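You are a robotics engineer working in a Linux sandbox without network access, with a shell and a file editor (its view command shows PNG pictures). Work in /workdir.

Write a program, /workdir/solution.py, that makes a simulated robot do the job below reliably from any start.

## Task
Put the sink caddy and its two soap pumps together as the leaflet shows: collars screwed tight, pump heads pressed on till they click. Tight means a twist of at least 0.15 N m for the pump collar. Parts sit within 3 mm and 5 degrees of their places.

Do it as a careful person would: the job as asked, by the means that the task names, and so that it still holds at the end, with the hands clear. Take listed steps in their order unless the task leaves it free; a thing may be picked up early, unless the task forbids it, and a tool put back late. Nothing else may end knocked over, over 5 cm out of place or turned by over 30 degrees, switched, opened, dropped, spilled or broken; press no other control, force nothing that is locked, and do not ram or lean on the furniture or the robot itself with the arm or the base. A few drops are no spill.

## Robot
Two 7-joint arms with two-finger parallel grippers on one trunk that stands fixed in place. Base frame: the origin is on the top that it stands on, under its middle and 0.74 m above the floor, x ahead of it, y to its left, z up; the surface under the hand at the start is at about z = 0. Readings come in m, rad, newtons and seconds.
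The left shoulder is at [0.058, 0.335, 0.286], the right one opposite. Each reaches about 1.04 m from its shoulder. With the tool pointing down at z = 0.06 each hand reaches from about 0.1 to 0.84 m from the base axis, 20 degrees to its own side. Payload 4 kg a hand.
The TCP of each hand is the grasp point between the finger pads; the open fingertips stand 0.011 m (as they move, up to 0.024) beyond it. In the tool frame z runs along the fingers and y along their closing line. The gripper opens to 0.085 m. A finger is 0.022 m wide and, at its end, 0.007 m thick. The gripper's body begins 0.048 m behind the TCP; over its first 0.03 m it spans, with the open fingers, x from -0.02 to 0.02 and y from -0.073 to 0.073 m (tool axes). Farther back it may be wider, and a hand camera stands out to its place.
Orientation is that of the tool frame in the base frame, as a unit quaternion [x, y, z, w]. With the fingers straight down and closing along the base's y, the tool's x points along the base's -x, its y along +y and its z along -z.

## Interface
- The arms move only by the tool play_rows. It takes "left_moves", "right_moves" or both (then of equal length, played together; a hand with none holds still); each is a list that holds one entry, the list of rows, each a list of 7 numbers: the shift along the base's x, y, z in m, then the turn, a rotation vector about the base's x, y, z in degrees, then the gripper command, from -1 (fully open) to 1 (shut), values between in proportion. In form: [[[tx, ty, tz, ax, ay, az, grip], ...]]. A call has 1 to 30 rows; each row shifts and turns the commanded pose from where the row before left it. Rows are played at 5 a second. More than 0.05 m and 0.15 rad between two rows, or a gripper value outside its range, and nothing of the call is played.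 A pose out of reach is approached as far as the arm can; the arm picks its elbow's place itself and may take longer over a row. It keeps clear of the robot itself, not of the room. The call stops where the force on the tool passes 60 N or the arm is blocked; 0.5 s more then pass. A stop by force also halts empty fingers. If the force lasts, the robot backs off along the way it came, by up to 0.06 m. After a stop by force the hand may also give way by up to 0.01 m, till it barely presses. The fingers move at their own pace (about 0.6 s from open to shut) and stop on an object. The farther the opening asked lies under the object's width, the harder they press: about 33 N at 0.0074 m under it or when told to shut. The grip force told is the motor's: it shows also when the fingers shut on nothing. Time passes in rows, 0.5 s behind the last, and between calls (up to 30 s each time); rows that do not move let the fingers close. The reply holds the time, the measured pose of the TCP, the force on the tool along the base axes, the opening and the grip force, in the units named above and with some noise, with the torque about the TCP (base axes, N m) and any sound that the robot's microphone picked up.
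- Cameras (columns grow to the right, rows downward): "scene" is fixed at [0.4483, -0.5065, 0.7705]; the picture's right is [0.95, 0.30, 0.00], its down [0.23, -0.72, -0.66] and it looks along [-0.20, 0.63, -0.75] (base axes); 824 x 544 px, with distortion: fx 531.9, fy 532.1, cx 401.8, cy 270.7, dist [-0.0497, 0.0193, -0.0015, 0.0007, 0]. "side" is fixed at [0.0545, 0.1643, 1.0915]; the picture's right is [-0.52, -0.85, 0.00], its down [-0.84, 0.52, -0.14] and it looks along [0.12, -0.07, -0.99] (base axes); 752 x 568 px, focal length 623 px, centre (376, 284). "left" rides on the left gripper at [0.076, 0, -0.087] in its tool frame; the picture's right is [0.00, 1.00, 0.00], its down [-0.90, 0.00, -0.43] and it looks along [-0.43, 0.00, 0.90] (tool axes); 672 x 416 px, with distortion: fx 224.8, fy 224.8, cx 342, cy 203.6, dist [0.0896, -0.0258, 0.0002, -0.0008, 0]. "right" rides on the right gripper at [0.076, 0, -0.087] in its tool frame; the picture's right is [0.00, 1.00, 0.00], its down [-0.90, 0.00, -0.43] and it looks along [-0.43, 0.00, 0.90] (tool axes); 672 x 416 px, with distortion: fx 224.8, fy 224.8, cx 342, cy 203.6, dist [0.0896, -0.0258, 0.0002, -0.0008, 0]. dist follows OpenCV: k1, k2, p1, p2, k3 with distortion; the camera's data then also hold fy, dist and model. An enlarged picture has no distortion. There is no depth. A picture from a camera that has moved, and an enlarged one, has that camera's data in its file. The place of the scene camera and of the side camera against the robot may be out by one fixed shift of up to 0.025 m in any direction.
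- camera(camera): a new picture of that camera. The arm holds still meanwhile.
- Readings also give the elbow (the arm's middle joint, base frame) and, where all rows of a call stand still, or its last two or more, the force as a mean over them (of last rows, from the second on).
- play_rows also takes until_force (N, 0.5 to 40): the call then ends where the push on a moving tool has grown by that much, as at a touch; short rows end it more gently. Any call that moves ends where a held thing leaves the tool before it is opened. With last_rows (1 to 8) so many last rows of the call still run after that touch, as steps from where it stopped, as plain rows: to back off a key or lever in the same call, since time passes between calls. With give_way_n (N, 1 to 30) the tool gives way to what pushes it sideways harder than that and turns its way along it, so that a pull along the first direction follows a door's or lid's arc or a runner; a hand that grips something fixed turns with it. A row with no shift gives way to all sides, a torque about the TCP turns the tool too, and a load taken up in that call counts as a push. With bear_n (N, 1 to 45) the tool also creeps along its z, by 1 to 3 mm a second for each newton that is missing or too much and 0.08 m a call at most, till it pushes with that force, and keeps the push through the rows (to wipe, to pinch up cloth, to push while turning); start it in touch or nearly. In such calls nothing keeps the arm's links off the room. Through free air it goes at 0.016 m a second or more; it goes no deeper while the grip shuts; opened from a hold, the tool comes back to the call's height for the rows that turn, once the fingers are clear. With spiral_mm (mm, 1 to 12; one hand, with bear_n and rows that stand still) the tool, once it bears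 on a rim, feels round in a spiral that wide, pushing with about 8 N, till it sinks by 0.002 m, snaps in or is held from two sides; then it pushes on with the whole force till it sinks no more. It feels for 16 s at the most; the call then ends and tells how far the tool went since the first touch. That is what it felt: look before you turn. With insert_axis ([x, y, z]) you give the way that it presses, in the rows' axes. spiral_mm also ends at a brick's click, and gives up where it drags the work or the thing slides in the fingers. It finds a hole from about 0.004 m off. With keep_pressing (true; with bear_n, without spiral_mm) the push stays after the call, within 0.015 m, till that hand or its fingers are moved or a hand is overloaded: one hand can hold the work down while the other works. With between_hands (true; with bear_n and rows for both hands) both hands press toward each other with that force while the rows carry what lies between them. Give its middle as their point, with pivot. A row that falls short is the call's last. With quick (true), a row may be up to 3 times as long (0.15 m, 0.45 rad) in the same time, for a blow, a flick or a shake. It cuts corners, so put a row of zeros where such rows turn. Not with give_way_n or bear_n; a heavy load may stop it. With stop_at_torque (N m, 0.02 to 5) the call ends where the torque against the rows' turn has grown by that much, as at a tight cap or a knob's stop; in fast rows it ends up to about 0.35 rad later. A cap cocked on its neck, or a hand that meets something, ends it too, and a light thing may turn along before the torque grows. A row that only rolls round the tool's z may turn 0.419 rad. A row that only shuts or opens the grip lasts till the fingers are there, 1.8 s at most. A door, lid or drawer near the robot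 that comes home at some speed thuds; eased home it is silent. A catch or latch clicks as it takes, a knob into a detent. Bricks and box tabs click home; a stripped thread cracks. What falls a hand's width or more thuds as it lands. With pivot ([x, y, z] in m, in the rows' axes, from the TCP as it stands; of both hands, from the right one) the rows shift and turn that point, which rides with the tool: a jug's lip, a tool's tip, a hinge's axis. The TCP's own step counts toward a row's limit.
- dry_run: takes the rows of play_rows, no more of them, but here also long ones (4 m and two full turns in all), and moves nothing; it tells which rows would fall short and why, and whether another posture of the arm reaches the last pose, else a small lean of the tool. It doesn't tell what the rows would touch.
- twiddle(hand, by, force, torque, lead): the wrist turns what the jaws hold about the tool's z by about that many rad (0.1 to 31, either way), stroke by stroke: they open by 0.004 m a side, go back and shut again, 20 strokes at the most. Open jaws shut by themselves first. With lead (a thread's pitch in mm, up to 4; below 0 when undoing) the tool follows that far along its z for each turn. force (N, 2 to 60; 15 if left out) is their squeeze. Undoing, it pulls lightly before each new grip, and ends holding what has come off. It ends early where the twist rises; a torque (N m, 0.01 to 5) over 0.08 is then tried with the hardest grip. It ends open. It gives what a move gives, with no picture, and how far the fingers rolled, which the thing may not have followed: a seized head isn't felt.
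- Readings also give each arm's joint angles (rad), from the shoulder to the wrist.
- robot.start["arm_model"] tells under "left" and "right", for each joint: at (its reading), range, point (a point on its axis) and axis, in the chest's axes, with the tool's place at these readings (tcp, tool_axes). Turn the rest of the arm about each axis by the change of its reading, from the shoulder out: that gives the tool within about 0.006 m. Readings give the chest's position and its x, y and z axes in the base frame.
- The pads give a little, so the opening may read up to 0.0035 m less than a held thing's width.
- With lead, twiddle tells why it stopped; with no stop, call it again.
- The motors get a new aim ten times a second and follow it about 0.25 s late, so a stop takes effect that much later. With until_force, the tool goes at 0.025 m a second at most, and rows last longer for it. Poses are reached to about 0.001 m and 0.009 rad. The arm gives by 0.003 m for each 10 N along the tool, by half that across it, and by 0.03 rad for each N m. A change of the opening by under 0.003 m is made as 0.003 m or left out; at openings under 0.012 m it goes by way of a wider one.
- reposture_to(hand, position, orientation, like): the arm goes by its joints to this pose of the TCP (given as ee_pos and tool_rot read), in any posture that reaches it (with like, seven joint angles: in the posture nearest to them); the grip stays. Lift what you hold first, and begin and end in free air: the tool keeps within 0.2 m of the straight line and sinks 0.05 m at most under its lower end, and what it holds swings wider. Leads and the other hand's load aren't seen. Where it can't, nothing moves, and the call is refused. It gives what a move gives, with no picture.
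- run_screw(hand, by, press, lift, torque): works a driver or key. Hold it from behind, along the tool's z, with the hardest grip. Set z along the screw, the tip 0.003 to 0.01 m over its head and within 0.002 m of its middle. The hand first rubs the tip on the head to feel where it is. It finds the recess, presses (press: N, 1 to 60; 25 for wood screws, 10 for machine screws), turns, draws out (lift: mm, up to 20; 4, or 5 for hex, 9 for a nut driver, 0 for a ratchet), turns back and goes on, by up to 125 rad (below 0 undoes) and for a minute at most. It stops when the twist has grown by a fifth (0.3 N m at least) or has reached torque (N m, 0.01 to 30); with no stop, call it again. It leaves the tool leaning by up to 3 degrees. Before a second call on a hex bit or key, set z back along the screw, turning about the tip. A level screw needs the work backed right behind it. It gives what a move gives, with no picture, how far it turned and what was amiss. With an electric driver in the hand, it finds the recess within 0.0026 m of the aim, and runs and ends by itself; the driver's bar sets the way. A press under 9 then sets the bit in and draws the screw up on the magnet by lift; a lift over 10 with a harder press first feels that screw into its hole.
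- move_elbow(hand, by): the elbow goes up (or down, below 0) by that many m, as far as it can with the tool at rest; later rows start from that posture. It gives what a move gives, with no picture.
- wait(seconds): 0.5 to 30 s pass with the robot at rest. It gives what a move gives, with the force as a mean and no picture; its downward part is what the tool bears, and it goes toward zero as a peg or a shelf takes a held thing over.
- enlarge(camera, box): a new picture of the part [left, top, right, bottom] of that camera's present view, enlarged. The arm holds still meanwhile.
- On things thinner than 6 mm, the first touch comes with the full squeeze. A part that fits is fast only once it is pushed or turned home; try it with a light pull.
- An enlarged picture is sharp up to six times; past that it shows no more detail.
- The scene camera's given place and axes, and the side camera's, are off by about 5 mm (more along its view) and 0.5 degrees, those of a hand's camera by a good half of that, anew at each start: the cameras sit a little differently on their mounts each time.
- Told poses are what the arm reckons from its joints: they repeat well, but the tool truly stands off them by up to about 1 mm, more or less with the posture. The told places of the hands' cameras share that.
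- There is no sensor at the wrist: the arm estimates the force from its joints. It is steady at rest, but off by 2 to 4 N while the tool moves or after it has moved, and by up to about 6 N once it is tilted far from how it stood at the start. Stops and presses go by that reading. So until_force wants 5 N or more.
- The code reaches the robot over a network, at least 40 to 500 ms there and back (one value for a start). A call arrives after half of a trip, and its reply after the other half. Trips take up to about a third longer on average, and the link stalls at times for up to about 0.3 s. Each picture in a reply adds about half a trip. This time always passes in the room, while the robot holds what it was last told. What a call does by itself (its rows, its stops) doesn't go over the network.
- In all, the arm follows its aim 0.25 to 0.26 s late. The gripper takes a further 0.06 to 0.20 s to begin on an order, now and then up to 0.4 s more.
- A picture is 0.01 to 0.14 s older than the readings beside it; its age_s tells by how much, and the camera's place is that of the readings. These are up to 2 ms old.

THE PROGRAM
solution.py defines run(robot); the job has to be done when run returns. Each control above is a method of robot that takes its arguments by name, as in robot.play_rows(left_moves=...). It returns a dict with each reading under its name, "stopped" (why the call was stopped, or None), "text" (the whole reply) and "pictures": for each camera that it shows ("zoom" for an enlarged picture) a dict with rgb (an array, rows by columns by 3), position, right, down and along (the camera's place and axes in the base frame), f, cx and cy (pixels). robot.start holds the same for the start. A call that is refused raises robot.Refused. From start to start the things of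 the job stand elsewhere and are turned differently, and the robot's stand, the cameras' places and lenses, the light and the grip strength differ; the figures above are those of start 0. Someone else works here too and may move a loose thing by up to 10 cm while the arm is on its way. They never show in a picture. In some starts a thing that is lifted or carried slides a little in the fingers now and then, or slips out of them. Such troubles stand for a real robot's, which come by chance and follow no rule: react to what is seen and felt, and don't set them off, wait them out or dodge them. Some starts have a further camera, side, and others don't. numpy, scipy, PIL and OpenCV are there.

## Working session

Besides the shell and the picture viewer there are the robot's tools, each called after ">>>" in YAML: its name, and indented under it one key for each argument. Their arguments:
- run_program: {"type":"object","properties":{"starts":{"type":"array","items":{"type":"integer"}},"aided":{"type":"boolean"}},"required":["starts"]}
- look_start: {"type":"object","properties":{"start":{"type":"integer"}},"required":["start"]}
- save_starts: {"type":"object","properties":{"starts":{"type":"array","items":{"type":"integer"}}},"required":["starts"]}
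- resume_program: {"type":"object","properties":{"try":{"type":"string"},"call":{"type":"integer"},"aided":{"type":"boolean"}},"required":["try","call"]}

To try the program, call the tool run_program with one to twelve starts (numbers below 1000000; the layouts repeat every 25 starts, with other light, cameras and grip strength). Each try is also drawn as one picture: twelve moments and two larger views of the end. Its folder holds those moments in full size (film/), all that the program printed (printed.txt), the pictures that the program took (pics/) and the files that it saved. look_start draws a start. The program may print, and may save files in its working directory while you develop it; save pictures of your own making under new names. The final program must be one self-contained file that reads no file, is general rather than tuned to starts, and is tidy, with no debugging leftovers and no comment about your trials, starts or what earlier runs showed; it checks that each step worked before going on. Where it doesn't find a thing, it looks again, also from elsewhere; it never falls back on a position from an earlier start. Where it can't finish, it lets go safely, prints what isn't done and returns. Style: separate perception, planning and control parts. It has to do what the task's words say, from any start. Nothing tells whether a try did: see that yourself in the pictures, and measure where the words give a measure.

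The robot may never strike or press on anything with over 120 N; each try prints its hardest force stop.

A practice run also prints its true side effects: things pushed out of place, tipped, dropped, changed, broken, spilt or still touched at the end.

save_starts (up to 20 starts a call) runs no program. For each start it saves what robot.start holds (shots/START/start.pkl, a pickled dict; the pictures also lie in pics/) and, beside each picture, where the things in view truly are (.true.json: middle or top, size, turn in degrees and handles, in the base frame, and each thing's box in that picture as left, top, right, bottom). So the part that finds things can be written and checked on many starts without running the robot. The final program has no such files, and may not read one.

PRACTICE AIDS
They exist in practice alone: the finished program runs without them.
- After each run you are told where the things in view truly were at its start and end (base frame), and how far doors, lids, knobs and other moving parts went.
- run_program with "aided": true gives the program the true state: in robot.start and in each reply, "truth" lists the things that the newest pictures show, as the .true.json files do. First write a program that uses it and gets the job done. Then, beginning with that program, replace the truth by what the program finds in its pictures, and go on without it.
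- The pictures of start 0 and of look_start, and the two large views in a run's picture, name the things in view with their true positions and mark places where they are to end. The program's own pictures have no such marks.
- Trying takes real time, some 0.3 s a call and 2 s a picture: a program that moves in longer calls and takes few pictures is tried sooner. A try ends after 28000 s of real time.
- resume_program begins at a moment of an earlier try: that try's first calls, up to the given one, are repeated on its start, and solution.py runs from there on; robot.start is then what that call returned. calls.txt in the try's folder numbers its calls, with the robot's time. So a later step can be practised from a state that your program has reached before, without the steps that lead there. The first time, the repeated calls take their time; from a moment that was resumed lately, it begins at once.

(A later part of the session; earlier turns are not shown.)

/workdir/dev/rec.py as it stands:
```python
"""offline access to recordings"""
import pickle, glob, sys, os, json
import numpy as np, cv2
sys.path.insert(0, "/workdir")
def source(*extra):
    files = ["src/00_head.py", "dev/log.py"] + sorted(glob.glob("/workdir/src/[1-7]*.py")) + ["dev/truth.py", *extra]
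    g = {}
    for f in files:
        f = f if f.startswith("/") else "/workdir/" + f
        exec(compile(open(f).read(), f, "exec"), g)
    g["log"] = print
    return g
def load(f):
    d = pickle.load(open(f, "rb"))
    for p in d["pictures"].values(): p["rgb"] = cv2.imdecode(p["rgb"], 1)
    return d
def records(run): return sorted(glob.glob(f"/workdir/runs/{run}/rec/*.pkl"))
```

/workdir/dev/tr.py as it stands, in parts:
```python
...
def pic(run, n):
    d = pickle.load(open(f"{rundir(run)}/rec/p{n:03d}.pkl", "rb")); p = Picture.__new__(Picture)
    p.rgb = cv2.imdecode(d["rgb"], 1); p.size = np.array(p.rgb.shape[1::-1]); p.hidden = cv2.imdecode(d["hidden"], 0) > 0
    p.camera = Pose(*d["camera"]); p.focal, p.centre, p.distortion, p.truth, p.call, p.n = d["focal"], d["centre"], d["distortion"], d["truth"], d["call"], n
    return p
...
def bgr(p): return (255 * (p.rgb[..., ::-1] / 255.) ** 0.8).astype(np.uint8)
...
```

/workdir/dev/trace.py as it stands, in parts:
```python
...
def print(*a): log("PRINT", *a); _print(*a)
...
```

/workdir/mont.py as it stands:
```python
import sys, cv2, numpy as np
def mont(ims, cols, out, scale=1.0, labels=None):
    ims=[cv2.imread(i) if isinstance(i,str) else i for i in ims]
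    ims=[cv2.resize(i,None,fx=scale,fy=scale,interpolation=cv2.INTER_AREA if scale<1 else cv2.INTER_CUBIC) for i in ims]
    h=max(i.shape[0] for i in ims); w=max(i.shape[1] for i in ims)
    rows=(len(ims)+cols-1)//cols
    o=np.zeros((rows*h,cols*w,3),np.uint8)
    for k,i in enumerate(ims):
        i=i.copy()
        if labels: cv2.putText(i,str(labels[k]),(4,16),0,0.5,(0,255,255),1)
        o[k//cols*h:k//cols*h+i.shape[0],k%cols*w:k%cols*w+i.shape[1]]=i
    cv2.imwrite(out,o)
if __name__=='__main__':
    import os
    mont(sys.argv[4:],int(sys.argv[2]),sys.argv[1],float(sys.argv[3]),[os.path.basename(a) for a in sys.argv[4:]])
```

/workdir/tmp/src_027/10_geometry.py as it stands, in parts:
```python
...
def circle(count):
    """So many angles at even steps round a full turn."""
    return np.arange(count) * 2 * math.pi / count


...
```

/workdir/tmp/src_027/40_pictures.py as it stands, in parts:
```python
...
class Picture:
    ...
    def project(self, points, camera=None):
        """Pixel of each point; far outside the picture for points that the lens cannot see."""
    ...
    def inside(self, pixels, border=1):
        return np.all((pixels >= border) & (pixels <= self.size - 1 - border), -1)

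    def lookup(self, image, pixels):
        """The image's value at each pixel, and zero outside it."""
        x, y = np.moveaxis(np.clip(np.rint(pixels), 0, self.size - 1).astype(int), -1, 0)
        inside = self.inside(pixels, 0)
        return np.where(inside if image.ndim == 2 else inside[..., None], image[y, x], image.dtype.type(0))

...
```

```bash
cd /workdir; ls runs/027_start107/pics | grep -E "^(39[0-9]|4[01][0-9])_.*png"; ls runs/027_start107/film; cd dev; cat v.py; python3 v.py 027_start107:p180 2>&1 | tail -3
```

```text
390_zoom.png
403_zoom.png
406_zoom.png
00_0s.png
01_51s.png
02_98s.png
03_161s.png
04_258s.png
05_401s.png
06_574s.png
07_684s.png
08_803s.png
09_993s.png
10_1233s.png
11_1410s.png
"""python3 v.py RUN:m12 RUN:p5 ... -> tmp/m1.png"""
from tr import *
ims, labels = [], []
for a in sys.argv[1:]:
    run, k = a.split(":"); run = run if "_" in run else sorted(glob.glob(f"/workdir/runs/*_start{run}"))[-1].split("/")[-1]
    n = int(k[1:])
    if k[0] == "m":
        d = mrec(run, n); p = d["pics"][-1]; ims.append(drawn(p, d["shape"], d["pose"], d["others"])); labels.append("%s %s %.2f p%d" % (a, d["shape"].name, d["support"], p.n))
    else: ims.append(bgr(pic(run, n))); labels.append(a)
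mont(ims, 3 if len(ims) > 4 else 2, "/workdir/tmp/m1.png", 0.75 if len(ims) > 4 else 1, labels)
```

```bash
cd /workdir/dev; python3 - <<'E'
import cv2, numpy as np
a = cv2.imread("/workdir/tmp/m1.png"); b = cv2.imread("/workdir/runs/027_start107/film/05_401s.png"); print(a.shape, b.shape)
b = cv2.resize(b, None, fx=a.shape[0] / b.shape[0], fy=a.shape[0] / b.shape[0]); cv2.imwrite("/workdir/tmp/m1.png", np.hstack([a[:, :672], b[:a.shape[0]]]))
E
grep -a "carved" ../runs/027_start*/log.txt | awk '!s[$1]++' | cut -c1-150
```

```text
(416, 1344, 3) (400, 640, 3)
../runs/027_start100/log.txt:  162   21   65    59 carved 9 (array([1., 0., 0.]), np.float64(0.73))
../runs/027_start101/log.txt:  197   19   78    92 carved 10 (array([1., 0., 0.]), np.float64(0.6900000000000002))
../runs/027_start102/log.txt:  187   18   70    85 carved 10 (array([1., 0., 0.]), np.float64(0.75))
../runs/027_start103/log.txt:  229   26   88    87 carved 9 (array([ 0.7071, -0.7071,  0.    ]), np.float64(0.5374011537017762))
../runs/027_start104/log.txt:  247   26   97    96 carved 9 (array([1., 0., 0.]), np.float64(0.73))
../runs/027_start105/log.txt:  214   22   75    96 carved 9 (array([ 0.6947, -0.7193,  0.    ]), np.float64(0.5348153785768541))
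../runs/027_start106/log.txt:  235   26   86    98 carved 10 (array([1., 0., 0.]), np.float64(0.7000000000000002))
../runs/027_start107/log.txt:  416   54  179   166 carved 17 (array([1., 0., 0.]), np.float64(0.6900000000000002))
```

View /workdir/tmp/m1.png

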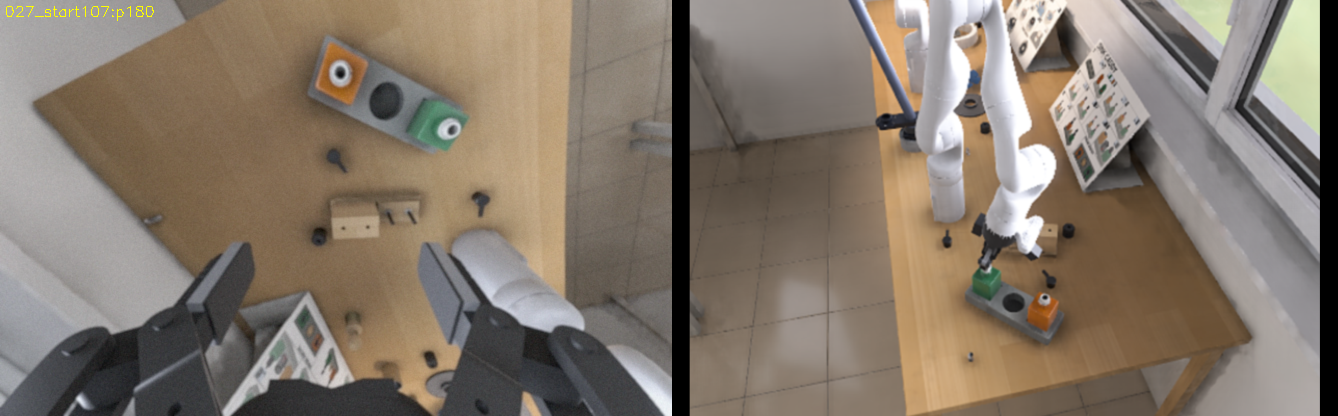

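```bash
cd /workdir/dev; cat > t_sill.py <<'E'
from tr import *
import glob
run = "027_start107"; ims = []; labels = []
cands = []
for f in sorted(glob.glob(f"/workdir/runs/{run}/rec/p*.pkl")):
    n = int(f[-7:-4]); p = pic(run, n)
    if p.distortion.any() and p.inside(p.project(np.array([[0.66, -0.65, 0.16]])), 30)[0] and not p.lookup(p.hidden, p.project(np.array([[0.66, -0.65, 0.16]])))[0]: cands.append((n, p))
print([(n, p.camera.p.round(2)) for n, p in cands])
for n, p in cands[:4]:
    im = bgr(p).copy(); y = np.linspace(-1.0, -0.35, 14)
    for (x, z), c in (((0.685, 0), (0, 0, 255)), ((0.685, 0.16), (255, 0, 0)), ((0.64, 0.16), (0, 160, 0))):
        for q in p.project(np.c_[x + 0 * y, y, z + 0 * y]): cv2.circle(im, tuple(np.rint(q).astype(int)), 2, c, -1)
    ims.append(im); labels.append(str(n))
mont(ims, 2, "/workdir/tmp/m1.png", 1, labels)
E
python3 t_sill.py
```

```text
[(96, array([ 0.22, -0.73,  0.42])), (180, array([ 0.22, -0.73,  0.42])), (200, array([ 0.43, -0.39,  0.42]))]
```

View /workdir/tmp/m1.png

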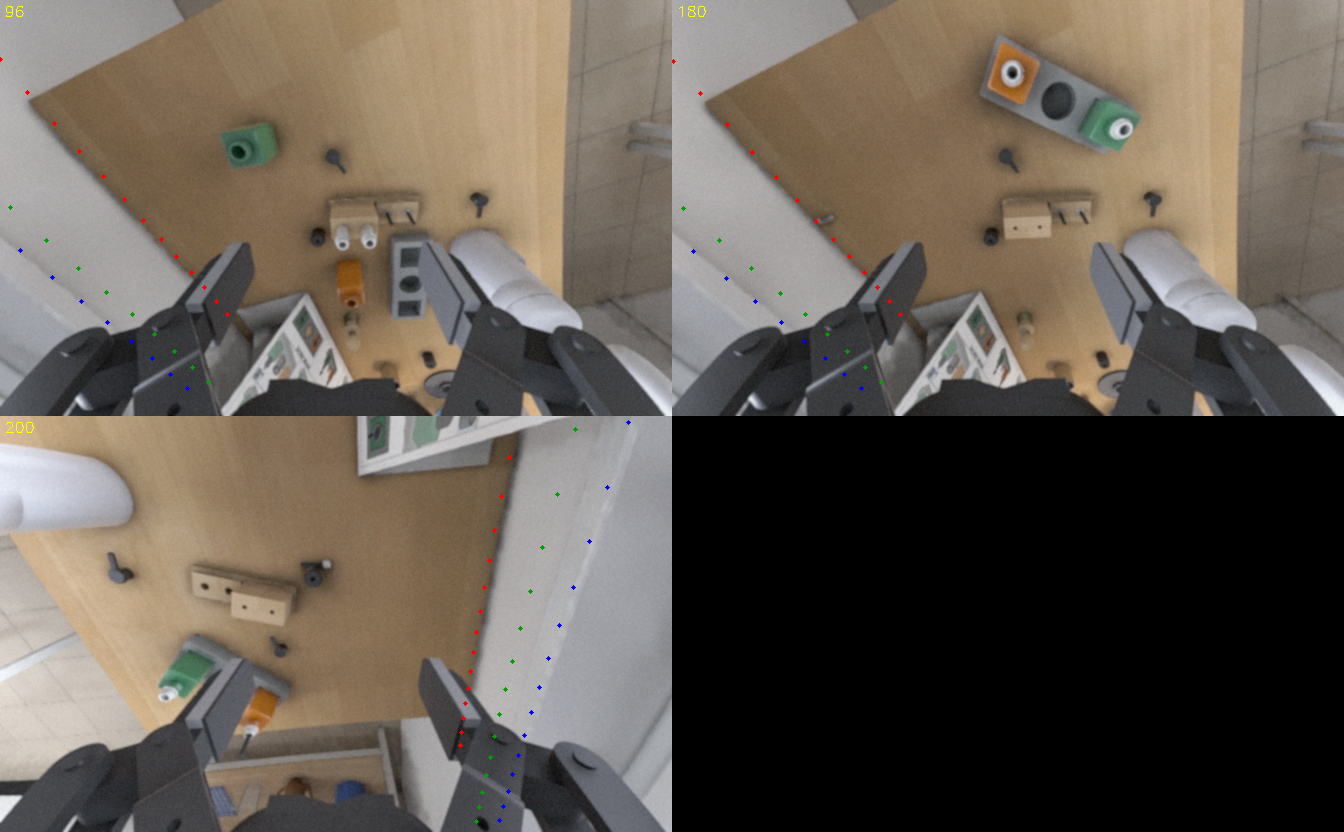

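```bash
cd /workdir && ls runs | tail -20 && wc -l src/*.py
```

```text
026_start75
026_start76
026_start77
026_start78
026_start79
026_start80
026_start81
026_start82
026_start83
026_start84
026_start85
026_start86
027_start100
027_start101
027_start102
027_start103
027_start104
027_start105
027_start106
027_start107
    13 src/00_head.py
   166 src/10_geometry.py
   271 src/20_shapes.py
   108 src/30_world.py
   243 src/40_pictures.py
   282 src/45_matching.py
   176 src/47_search.py
   224 src/50_eyes.py
   486 src/60_planning.py
   176 src/62_leaflet.py
    63 src/65_views.py
   158 src/70_control.py
   289 src/73_handling.py
   275 src/75_job.py
  2930 total
```

```bash
cd /workdir && cat src/75_job.py
```

```text
# ======================================================================================
# The job
# ======================================================================================

STANDING, LYING, LEANING = range(3)


class Stuck(Trouble):
    """All means of finding or taking a part have been tried once."""


class Job:
    """Works through the leaflet, checks each step, and sets right what goes wrong on the way."""

    PATIENCE = 15

    def __init__(self, robot):
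        self.robot = robot
        self.arms = [Arm(robot, side) for side in ("left", "right")]
        self.world = World([arm.kinematics.shoulder for arm in self.arms], Room(), kit())
        self.planner = Planner(self.world, self.arms)
        self.eyes = Eyes(robot, self.arms, self.world)
        self.inspector = Inspector(self.eyes, self.world)
        self.hands = Handling(self.world, self.planner, self.eyes, self.inspector)
        self.survey = Survey(self.world, self.planner, self.eyes)
        self.caddy, = self.world.of_shape(CADDY)
        self.steps, self.site = leaflet(self.caddy), None

    @property
    def holder(self):
        return next((arm for arm in self.arms if arm.held), None)

    @property
    def lost(self):
        """The parts whose place is unknown and does not follow from that of a carrier."""
        held = [arm.held for arm in self.arms]
        return [part for part in self.world.parts if not part.known and not part.carrier and part not in held]

    @property
    def caddy_is_on_site(self):
        site, pose = self.site, self.caddy.pose
        return site and math.dist(site.p, pose.p) < 0.01 and site.R[:, 0] @ pose.R[:, 0] > 0.99

    # ---- looking ----

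    def look(self, arm, manner):
        """Looks, from where a hand is, for the lost parts that stand or have fallen in this or a simpler manner."""
        if not arm.held and (arm.squeeze == -1 or np.isfinite(self.planner.strain(arm, [arm.pose], WIDEST_OPENING)[0])):
            arm.set_opening(WIDEST_OPENING)
            if arm not in self.eyes.calibrated:
                self.eyes.calibrate(arm)
        scan = self.eyes.scan(arm)
        self.survey.note(scan.picture)
        for part in self.lost:
            for seat, carrier in self.seats_near(part):
                if not part.known:
                    self.inspector.look_into(arm, scan, part, seat, carrier)
        self.inspector.look_for(arm, scan, self.lost, fallen=manner >= LYING)
        for part in self.lost if manner >= LEANING else ():
            if part.shape not in (CADDY, STAND):
                self.inspector.look_for_leaning(arm, scan, part)

    def seats_near(self, part):
        """The empty seats, each with its carrier, that are near to where a lost part last was."""
        stand, = self.world.of_shape(STAND)
        seats = [(stand.pose @ seat, stand) for shape, seat in STAND_SEATS if shape is part.shape]
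        seats += [(step.seat if step.shape is COLLAR else step.home, step.carrier) for step in self.steps
                  if step.shape is part.shape is not SPRING and all(lower.part for lower in step.below)]
        taken = [other.pose.p for other in self.world.of_shape(part.shape) if other.known]
        return [(seat, carrier) for seat, carrier in seats
                if carrier.known and math.dist(seat.p[:2], part.pose.p[:2]) < 0.06 and self.world.room.field is not None
                and all(math.dist(seat.p[:2], p[:2]) > 0.01 for p in taken)]

    def look_from_elsewhere(self, interest, wanted, manner, least):
        """Takes the best new view that an arm can get to; tells whether there was one."""
        for arm, pose in itertools.islice(self.survey.best_views(interest, wanted, least), 6):
            with contextlib.suppress(OutOfReach):
                self.hands.travel(arm, pose)
                self.look(arm, manner)
                return True
        return False

    def explore(self):
        """Finds the parts and maps what else stands around them."""
        for arm in self.arms:
            self.look(arm, STANDING)
        for wanted, manner in ((2, STANDING), (4, LYING)):
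            self.inspector.begin_anew()
            while self.lost and self.look_from_elsewhere(1.0, wanted, manner, least=10 / wanted):
                pass
        if not self.world.placed:
            raise Trouble("none of the parts is to be seen")
        around_parts = ramp(self.survey.distance_from(self.world.placed), 0.28, 0.14)
        while self.look_from_elsewhere(around_parts, 2, STANDING, least=12):
            pass
        self.world.room.carve(self.world.placed)

    def sweep(self, manner, *rounds):
        """Looks for lost parts in rounds, each a reach, the looks wanted at each spot and a number of views."""
        self.survey.begin_anew()
        for reach, wanted, views in rounds:
            self.inspector.begin_anew()
            for _ in range(views):
                interest = self.lost and np.exp(-(self.survey.distance_from(self.lost) / reach) ** 2)
                if not self.lost or not self.look_from_elsewhere(interest, wanted, manner, least=0.5):
                    break

    def search(self):
        """Looks for lost parts, first around where they last were and then all over the table."""
        self.inspector.begin_anew()
        self.look(self.planner.working or self.arms[0], LYING)
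        self.sweep(LYING, (0.12, 3, 4), (0.35, 2, 5), (2.0, 2, 8))
        self.sweep(LEANING, (0.1, 6, 5), (0.3, 3, 4))
        self.world.room.carve(self.world.placed)
        self.presume_springs_seated()
        if self.lost:
            self.inspector.phantoms.clear()
            raise Stuck("not found: " + ", ".join(part.shape.name for part in self.lost))

    def presume_springs_seated(self):
        """A spring that was lost right over its barrel and is nowhere to be seen has dropped in. The plunger tells."""
        for step in self.steps:
            if step.shape is SPRING and step.guide.part and not step.part:
                for part in self.lost:
                    if part.shape is SPRING and math.dist(step.seat.p[:2], part.pose.p[:2]) < 0.02:
                        self.world.settle(part, step.home, step.carrier)

    # ---- the steps ----

    def place_caddy(self):
        """Chooses the caddy's front, moves it if the arms cannot work well where it stands, and makes room."""
        self.put_aside()
        for arm in self.arms:
            self.planner.parking(arm)
        site = Site(self.planner)
        cost, pose = site.as_it_stands()
        for _ in range(3 * (cost > site.GOOD + 2)):
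            pick, berth = site.elsewhere(cost - 1)
            if pick:
                self.hands.take(self.caddy, pick)
                self.hands.set_down(pick.arm, [berth])
                cost, pose = site.as_it_stands()
            if pick or np.isfinite(cost) or not self.clear_around(self.caddy, anyway=True):
                break
        self.world.move(self.caddy, pose)
        for move in site.clearances():
            self.shift(*move)
        self.site = pose

    def shift(self, part, pick, stop):
        """Takes a part and puts it down elsewhere on the table."""
        self.hands.take(part, pick)
        self.hands.set_down(pick.arm, itertools.chain([stop], self.planner.resting_places(part, stop.pose.p)))

    def clear_around(self, part, anyway=False):
        """Moves a neighbour out of the hands' way to a part; tells whether there was one to move."""
        move = self.planner.clearing(part, anyway)
        if move:
            self.shift(*move)
        return bool(move)

    def push_clear(self, part):
        """Pushes a part on the table to where the hands have room; tells whether there was a way to."""
        shove = None if part.carrier else self.planner.shove(part)
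        if shove:
            self.hands.push(part, *shove)
            self.search()
        return bool(shove)

    def make_room(self, part):
        return self.clear_around(part) or self.push_clear(part) or self.clear_around(part, anyway=True)

    def spares(self, step):
        """The parts that may serve for a step; one that is stuck in the step's seat has to be the one."""
        fitted = [other.part for other in self.steps]
        parts = [part for part in self.world.of_shape(step.shape) if part not in fitted]
        return [part for part in parts if part.carrier is step.carrier] or parts

    def fetch(self, step):
        """Takes a part for the step into a hand that can fit it, by way of the table if need be."""
        parts = self.spares(step)
        for _ in range(8):
            choices = [(part, *self.planner.best_pick(part, step.berth)) for part in parts]
            part, pick, _ = min(choices, key=lambda choice: choice[2])
            if pick:
                return self.hands.take(part, pick)
            detours = ((part, *self.planner.detour(part, step.berth, self.planner.picks(part))) for part in parts)
            move = next((move for move in detours if move[1]), None)
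            if move:
                self.shift(*move)
            elif not any(map(self.make_room, parts)):
                break
        self.inspector.give_up(parts[0])
        raise Stuck(f"no hand can get at the {step.name}")

    def put_aside(self):
        arm = self.holder
        if arm:
            self.hands.set_down(arm, self.planner.resting_places(arm.held, arm.pose.p))

    def perform(self, step):
        """Fits a step's part, unless it has dropped into its seat, and finishes it."""
        if self.holder and self.holder.held.shape is not step.shape:
            self.put_aside()
        step.part = step.part or next((part for part in self.spares(step) if part.carrier and step.holds(part)), None)
        if not step.part:
            if not self.holder:
                self.fetch(step)
            try:
                self.hands.fit(self.holder, step)
            except Blocked:
                self.hands.withdraw()
                self.put_aside()
                raise
            self.hands.confirm(step)
        if step.shape is COLLAR:
            self.hands.screw(step)
            self.hands.confirm(step)
        if step.shape is HEAD and not step.is_home:
            self.hands.straighten(step)
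            self.hands.confirm(step)
        if not step.is_home:
            raise Trouble(f"the {step.name} is not right home")
        step.done = True

    def next_step(self):
        """Does the first step that is not done, which may be one whose part has left its seat again."""
        for step in self.steps:
            if step.part and not step.part.carrier:
                step.part, step.done = None, False
        if len(self.world.family(self.caddy)) == 1 and not self.caddy_is_on_site:
            self.place_caddy()
        self.perform(next(step for step in self.steps if not step.done))

    def persist(self, action):
        """Repeats an action until it has worked, looking first for whatever has gone astray."""
        patience = self.PATIENCE
        while patience > 0:
            try:
                self.hands.withdraw()
                if self.lost:
                    self.search()
                return action()
            except (Trouble, self.robot.Refused) as trouble:
                print(f"Setback: {trouble}.")
                patience -= 5 if isinstance(trouble, Stuck) else 1
                if isinstance(trouble, Slipped):
                    self.arms[0].rest(2)
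        raise Trouble("too many setbacks")

    def carry_out(self):
        self.explore()
        for _ in range(2 * len(self.steps)):
            if not all(step.done for step in self.steps):
                self.persist(self.next_step)

    def stand_clear(self):
        """Puts down whatever is still held and takes both hands away."""
        for action in (self.hands.withdraw, self.put_aside, self.hands.withdraw,
                       *(functools.partial(self.hands.park, arm) for arm in self.arms)):
            with contextlib.suppress(Trouble, self.robot.Refused):
                action()


def run(robot):
    job = Job(robot)
    try:
        job.carry_out()
    except Exception as trouble:
        print(f"Cannot go on: {trouble}.")
    job.stand_clear()
    undone = [step.name for step in job.steps if not step.done]
    print("Not done: " + ", ".join(undone) if undone else "All steps are done.")
```

```bash
cd /workdir && cat src/73_handling.py
```

```text
# ======================================================================================
# Control: taking, fitting and leaving parts
# ======================================================================================

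class Blocked(Trouble):
    """The held part would not go into its seat."""


class Handling:
    """The robot's skills, each guided by sight and checked by touch."""

    PECKS = (0.0, 0.0, 0.0015, -0.0015, 0.003, -0.003)
    TIGHT = 0.25
    THREAD_LEAD = 3

    def __init__(self, world, planner, eyes, inspector):
        self.world, self.planner, self.eyes, self.inspector = world, planner, eyes, inspector
        self.parked, self.dock = set(), None

    # ---- getting about ----

    def travel(self, arm, goal):
        self.parked.discard(arm)
        route = self.planner.route(arm, goal)
        try:
            if route is None:
                raise OutOfReach(f"the {arm.side} arm has no free way there")
            arm.follow(route, goal)
        except OutOfReach:
            self.planner.refuse(arm, goal)
            raise

    def park(self, arm):
        for pose in () if arm in self.parked else self.planner.parking(arm):
            with contextlib.suppress(OutOfReach):
                self.travel(arm, pose)
                self.parked.add(arm)
                return

    def enter(self, dock):
        """Brings the hand over a dock, with the other arm out of its way."""
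        self.park(self.planner.other(dock.arm))
        self.planner.working = dock.arm
        self.travel(dock.arm, dock.hover)
        self.dock = dock

    def rise_to(self, height):
        """Draws the hand out along its dock's way, slowly while it is close to the seat."""
        dock, arm = self.dock, self.dock.arm
        straight = dock.above(min(height, dock.depth)).p[2] - arm.pose.p[2]
        if straight > 0.001:
            arm.move(arm.pose.raised(straight), step=0.012)
        if height > dock.depth:
            arm.move(dock.above(height))

    def withdraw(self):
        """Brings the hand back to free air from the dock that it is at."""
        if self.dock:
            if not self.dock.arm.held and self.dock.arm.squeeze == 1:
                self.dock.arm.set_opening(self.dock.width + RELEASE_PLAY)
            self.rise_to(self.dock.rise)
            self.dock = None

    # ---- aiming ----

    def clear_view(self, part):
        """The height over the dock from which the camera sees the part's top past the fingertips."""
        tips = self.dock.tool.apply(pad_centre(self.dock.width))[2] - 0.008
        return min(part.corners[:, 2].max() - tips + 0.012 + 0.85 * self.dock.width, self.dock.rise)

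    def sight(self, part, earlier=(), **leeway):
        """Measures a part from a close picture and any earlier ones, and gives them all."""
        arm = self.dock.arm
        pictures = [*earlier, self.eyes.close(arm, part.exposed)]
        if self.inspector.measure(part, pictures, 0.0015 if any(earlier) else 0.003, **leeway) is False:
            self.planner.refuse(arm, self.dock.hover)
            self.inspector.give_up(part)
            raise Trouble(f"the {part.shape.name} is not where it was")
        return pictures

    def reach_for(self, part, dock, opening):
        """Lowers the open hand around a part."""
        arm = dock.arm
        arm.set_opening(opening)
        self.enter(dock)
        pictures = self.sight(part)
        dock.follow(part)
        arm.move(dock.above(self.clear_view(part)))
        self.sight(part, pictures, least=0.42)
        dock.follow(part)
        over = max(part.corners[:, 2].max() - dock.tool.apply(pad_centre(dock.width))[2] + 0.016, 0.01)
        arm.settle(dock.above(over))
        if arm.feel(dock.above(min(over, dock.depth)), dock.tool, force=8, step=0.005):
            self.planner.refuse(arm, dock.tool)
            raise Trouble(f"the fingers met something beside the {part.shape.name}")

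    def grip(self, part):
        dock, arm = self.dock, self.dock.arm
        arm.set_opening(0)
        if abs(arm.opening - dock.width) > 0.004:
            self.planner.refuse(arm, dock.tool)
            raise Trouble(f"the fingers did not close on the {part.shape.name}")
        arm.held, arm.in_hand = part, dock.in_hand.shifted((dock.tool.p - arm.pose.p) @ arm.pose.R * [1, 0, 1])
        arm.span, arm.sounds = dock.width, ""
        part.known, part.carrier = False, None

    def release(self, pose, carrier=None):
        part = self.dock.arm.let_go()
        self.world.settle(part, pose, carrier)
        self.dock.arm.set_opening(self.dock.width + RELEASE_PLAY)
        return part

    # ---- taking and leaving ----

    def take(self, part, dock):
        self.reach_for(part, dock, dock.width + FINGER_PLAY)
        self.grip(part)
        self.withdraw()

    def push(self, part, dock, way):
        """Pushes a part along the table with shut fingers. It may roll, so it has to be looked for afterwards."""
        self.reach_for(part, dock, PUSHING_OPENING)
        dock.arm.feel(dock.tool.shifted(way), force=8, step=0.005)
        part.pose, dock.tool = part.pose.shifted(dock.arm.pose.p - dock.tool.p), dock.arm.pose
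        self.world.lose(part)
        self.withdraw()

    def bring(self, arm, berth):
        """Carries the held part over a berth; tells whether the arm can leave it there."""
        docks = self.planner.puts(arm, arm.in_hand, arm.span, berth)
        if docks:
            self.enter(docks[0])
        return bool(docks)

    def check_hold(self, pose):
        """Aims the held part at a pose, as it sits in the fingers now. A spring's coils would mislead the fit."""
        arm = self.dock.arm
        if arm.held.shape is not SPRING:
            self.inspector.measure_held(arm)
        if arm.in_hand.R[:, 2] @ self.dock.in_hand.R[:, 2] < math.cos(0.14):
            raise Trouble(f"the {arm.held.shape.name} has swung in the fingers")
        self.dock.reseat(pose, arm.in_hand)

    def set_down(self, arm, berths):
        """Leaves the held part on the table, at the first of the berths that the arm can reach."""
        berth = next((berth for berth in berths if self.bring(arm, berth)), None)
        if not berth:
            raise Trouble(f"there is no room to put the {arm.held.shape.name} down")
        self.check_hold(berth.pose)
        arm.move(self.dock.above(0.02), step=0.02)
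        arm.feel(self.dock.above(-0.003 if berth.shape is SPRING else -0.008))
        self.release(berth.pose)
        self.withdraw()

    def aim_at(self, step):
        """Measures the step's guide from beside the held part and from right over it."""
        dock, arm, guide = self.dock, self.dock.arm, step.guide.part
        aside = dock.hover.shifted(-0.035 * heading(bearing_of(dock.tool.R @ [0.076, 0, -0.1])))
        self.rise_to(dock.rise)
        if guide.shape is not CADDY and np.isfinite(self.planner.strain(arm, [aside], arm.opening, arm.load)[0]):
            arm.move(aside)
        pictures = {part: self.sight(part) for part in dict.fromkeys([step.carrier, guide])}
        dock.reseat(step.seat, arm.in_hand)
        arm.move(dock.above(step.depth + 0.045))
        for part, earlier in pictures.items():
            self.sight(part, earlier)
        self.check_hold(step.seat)

    def fit(self, arm, step):
        """Puts the held part into its seat, trying a little to either side where it catches."""
        if not self.bring(arm, step.berth):
            raise Blocked(f"the {step.name} cannot be fitted as it is held")
        way_in = {SPRING: self.drop_in, COLLAR: self.slip_over, HEAD: self.press_on}.get(step.shape, self.slide_in)
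        for peck in self.PECKS:
            self.aim_at(step)
            self.dock.reseat(step.seat.shifted(peck * np.cross(UP, arm.pose.R[:, 1])), arm.in_hand)
            if way_in(step):
                pose = upright(arm.carried.p, self.dock.pose.yaw)
                step.part = self.release(step.home if step.shape in (SPRING, HEAD, CUP) else pose, step.carrier)
                return
        self.planner.refuse(arm, self.dock.tool)
        raise Blocked(f"the {step.name} does not go in")

    def lower(self, start, end, **touch):
        """Feels down between two heights over the seat, and gives the height at which the part has stopped."""
        dock, arm = self.dock, self.dock.arm
        if start:
            arm.settle(dock.above(start))
        arm.feel(arm.pose.raised(dock.above(end).p[2] - arm.pose.p[2]), **touch)
        return arm.carried.p[2] - dock.pose.p[2]

    def slide_in(self, step):
        """For a part that goes in until it stands, or until the hand has no room to follow it."""
        end = 0.0 if step.sinks else -0.01
        left = self.lower(step.depth + 0.006, end, step=0.003)
        if left < -0.009 and step.shape is PLUNGER:
            for spring in self.world.family(step.carrier)[1:]:
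                self.world.detach(spring)
            raise Blocked(f"there is no spring under the {step.name}")
        if left > 0.005 and step.guide.shape is CADDY:
            self.dock.arm.wiggle_in()
            left = self.lower(None, end, step=0.003)
        return left < 0.005

    def drop_in(self, step):
        """For the spring, which is let go once it is well inside the barrel; any touch means that it is not."""
        dock, arm = self.dock, self.dock.arm
        arm.settle(dock.above(step.depth + 0.014))
        return not arm.feel(dock.tool, force=5, step=0.002)

    def slip_over(self, step):
        """For the collar: over the plunger's rod first, and then onto the bottle's neck. The thread may take
        hold there, so it is not lifted again."""
        dock, arm = self.dock, self.dock.arm
        if self.lower(step.depth + 0.006, 0.018, step=0.003) > 0.021:
            return False
        dock.reseat(Pose([*step.carrier.top[:2], dock.pose.p[2]], dock.pose.R), arm.in_hand)
        self.lower(0.012, -0.006, step=0.002)
        return True

    def press_on(self, step):
        """For the head, which goes onto the rod and is pressed till it clicks."""
        if self.lower(step.depth + 0.006, 0.0, step=0.002) > 0.0105:
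            return False
        self.press_home()
        return True

    def press_home(self):
        arm = self.dock.arm
        for force in (12, 18, 26):
            if "snap" not in arm.sounds:
                arm.feel(arm.pose.raised(-0.016), force=force, step=0.001)

    # ---- finishing ----

    def confirm(self, step):
        """Looks, while drawing back, whether a part sits in its seat. A spring is out of sight there."""
        part, seen = step.part, None
        for height in () if part.shape is SPRING else (self.clear_view(part), self.dock.rise):
            self.rise_to(height)
            seen = self.inspector.measure(part, [self.eyes.close(self.dock.arm, part.exposed)], 0.002, height=0.003)
            if seen:
                break
        self.withdraw()
        if seen is False:
            self.world.detach(part)
        if seen is False or not step.holds(part):
            step.part = None
            raise Trouble(f"the {step.name} is not in its seat")

    def straighten(self, step):
        """Takes hold of a head where it sits, turns its spout to the front and presses it home."""
        head = step.part
        dock, _ = self.planner.best_pick(head, step.berth)
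        if not dock:
            raise Trouble(f"no hand can get at the {step.name}")
        self.reach_for(head, dock, HEAD.width + FINGER_PLAY)
        self.grip(head)
        arm = dock.arm
        dock.reseat(Pose(dock.pose.p, turn(UP, step.home.yaw - dock.pose.yaw) @ dock.pose.R), arm.in_hand)
        arm.settle(dock.tool)
        if dock.pose.p[2] > step.home.p[2] + 0.002:
            self.press_home()
        self.release(step.home, step.carrier)

    def screw(self, step):
        """Turns a collar, stroke by stroke, until it is tight."""
        collar = step.part
        dock, stroke = min((self.planner.stroke(arm, collar) for arm in self.planner.arms),
                           key=lambda choice: choice[0].cost + 0.3 * (choice[0].arm is not self.planner.working))
        if not np.isfinite(dock.cost):
            raise Trouble(f"no hand can turn the {step.name}")
        arm = dock.arm
        self.reach_for(collar, dock, SCREWING_OPENING)
        start = Pose([*dock.tool.p[:2], step.carrier.top[2] + fingertip(COLLAR.width)], dock.tool.R)
        turned = 0.0
        while turned < 10 * math.pi:
            rolled, stopped = arm.twist(stroke, self.TIGHT, self.THREAD_LEAD)
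            turned += rolled
            if stopped:
                break
            arm.roll(-rolled)
            arm.settle(start)
        self.dock.tool = arm.pose
        if not stopped or "torque" not in stopped:
            raise Trouble(f"the {step.name} does not get tight: {stopped}")
        self.world.move(collar, collar.pose.raised(step.home.p[2] - collar.pose.p[2]))
```

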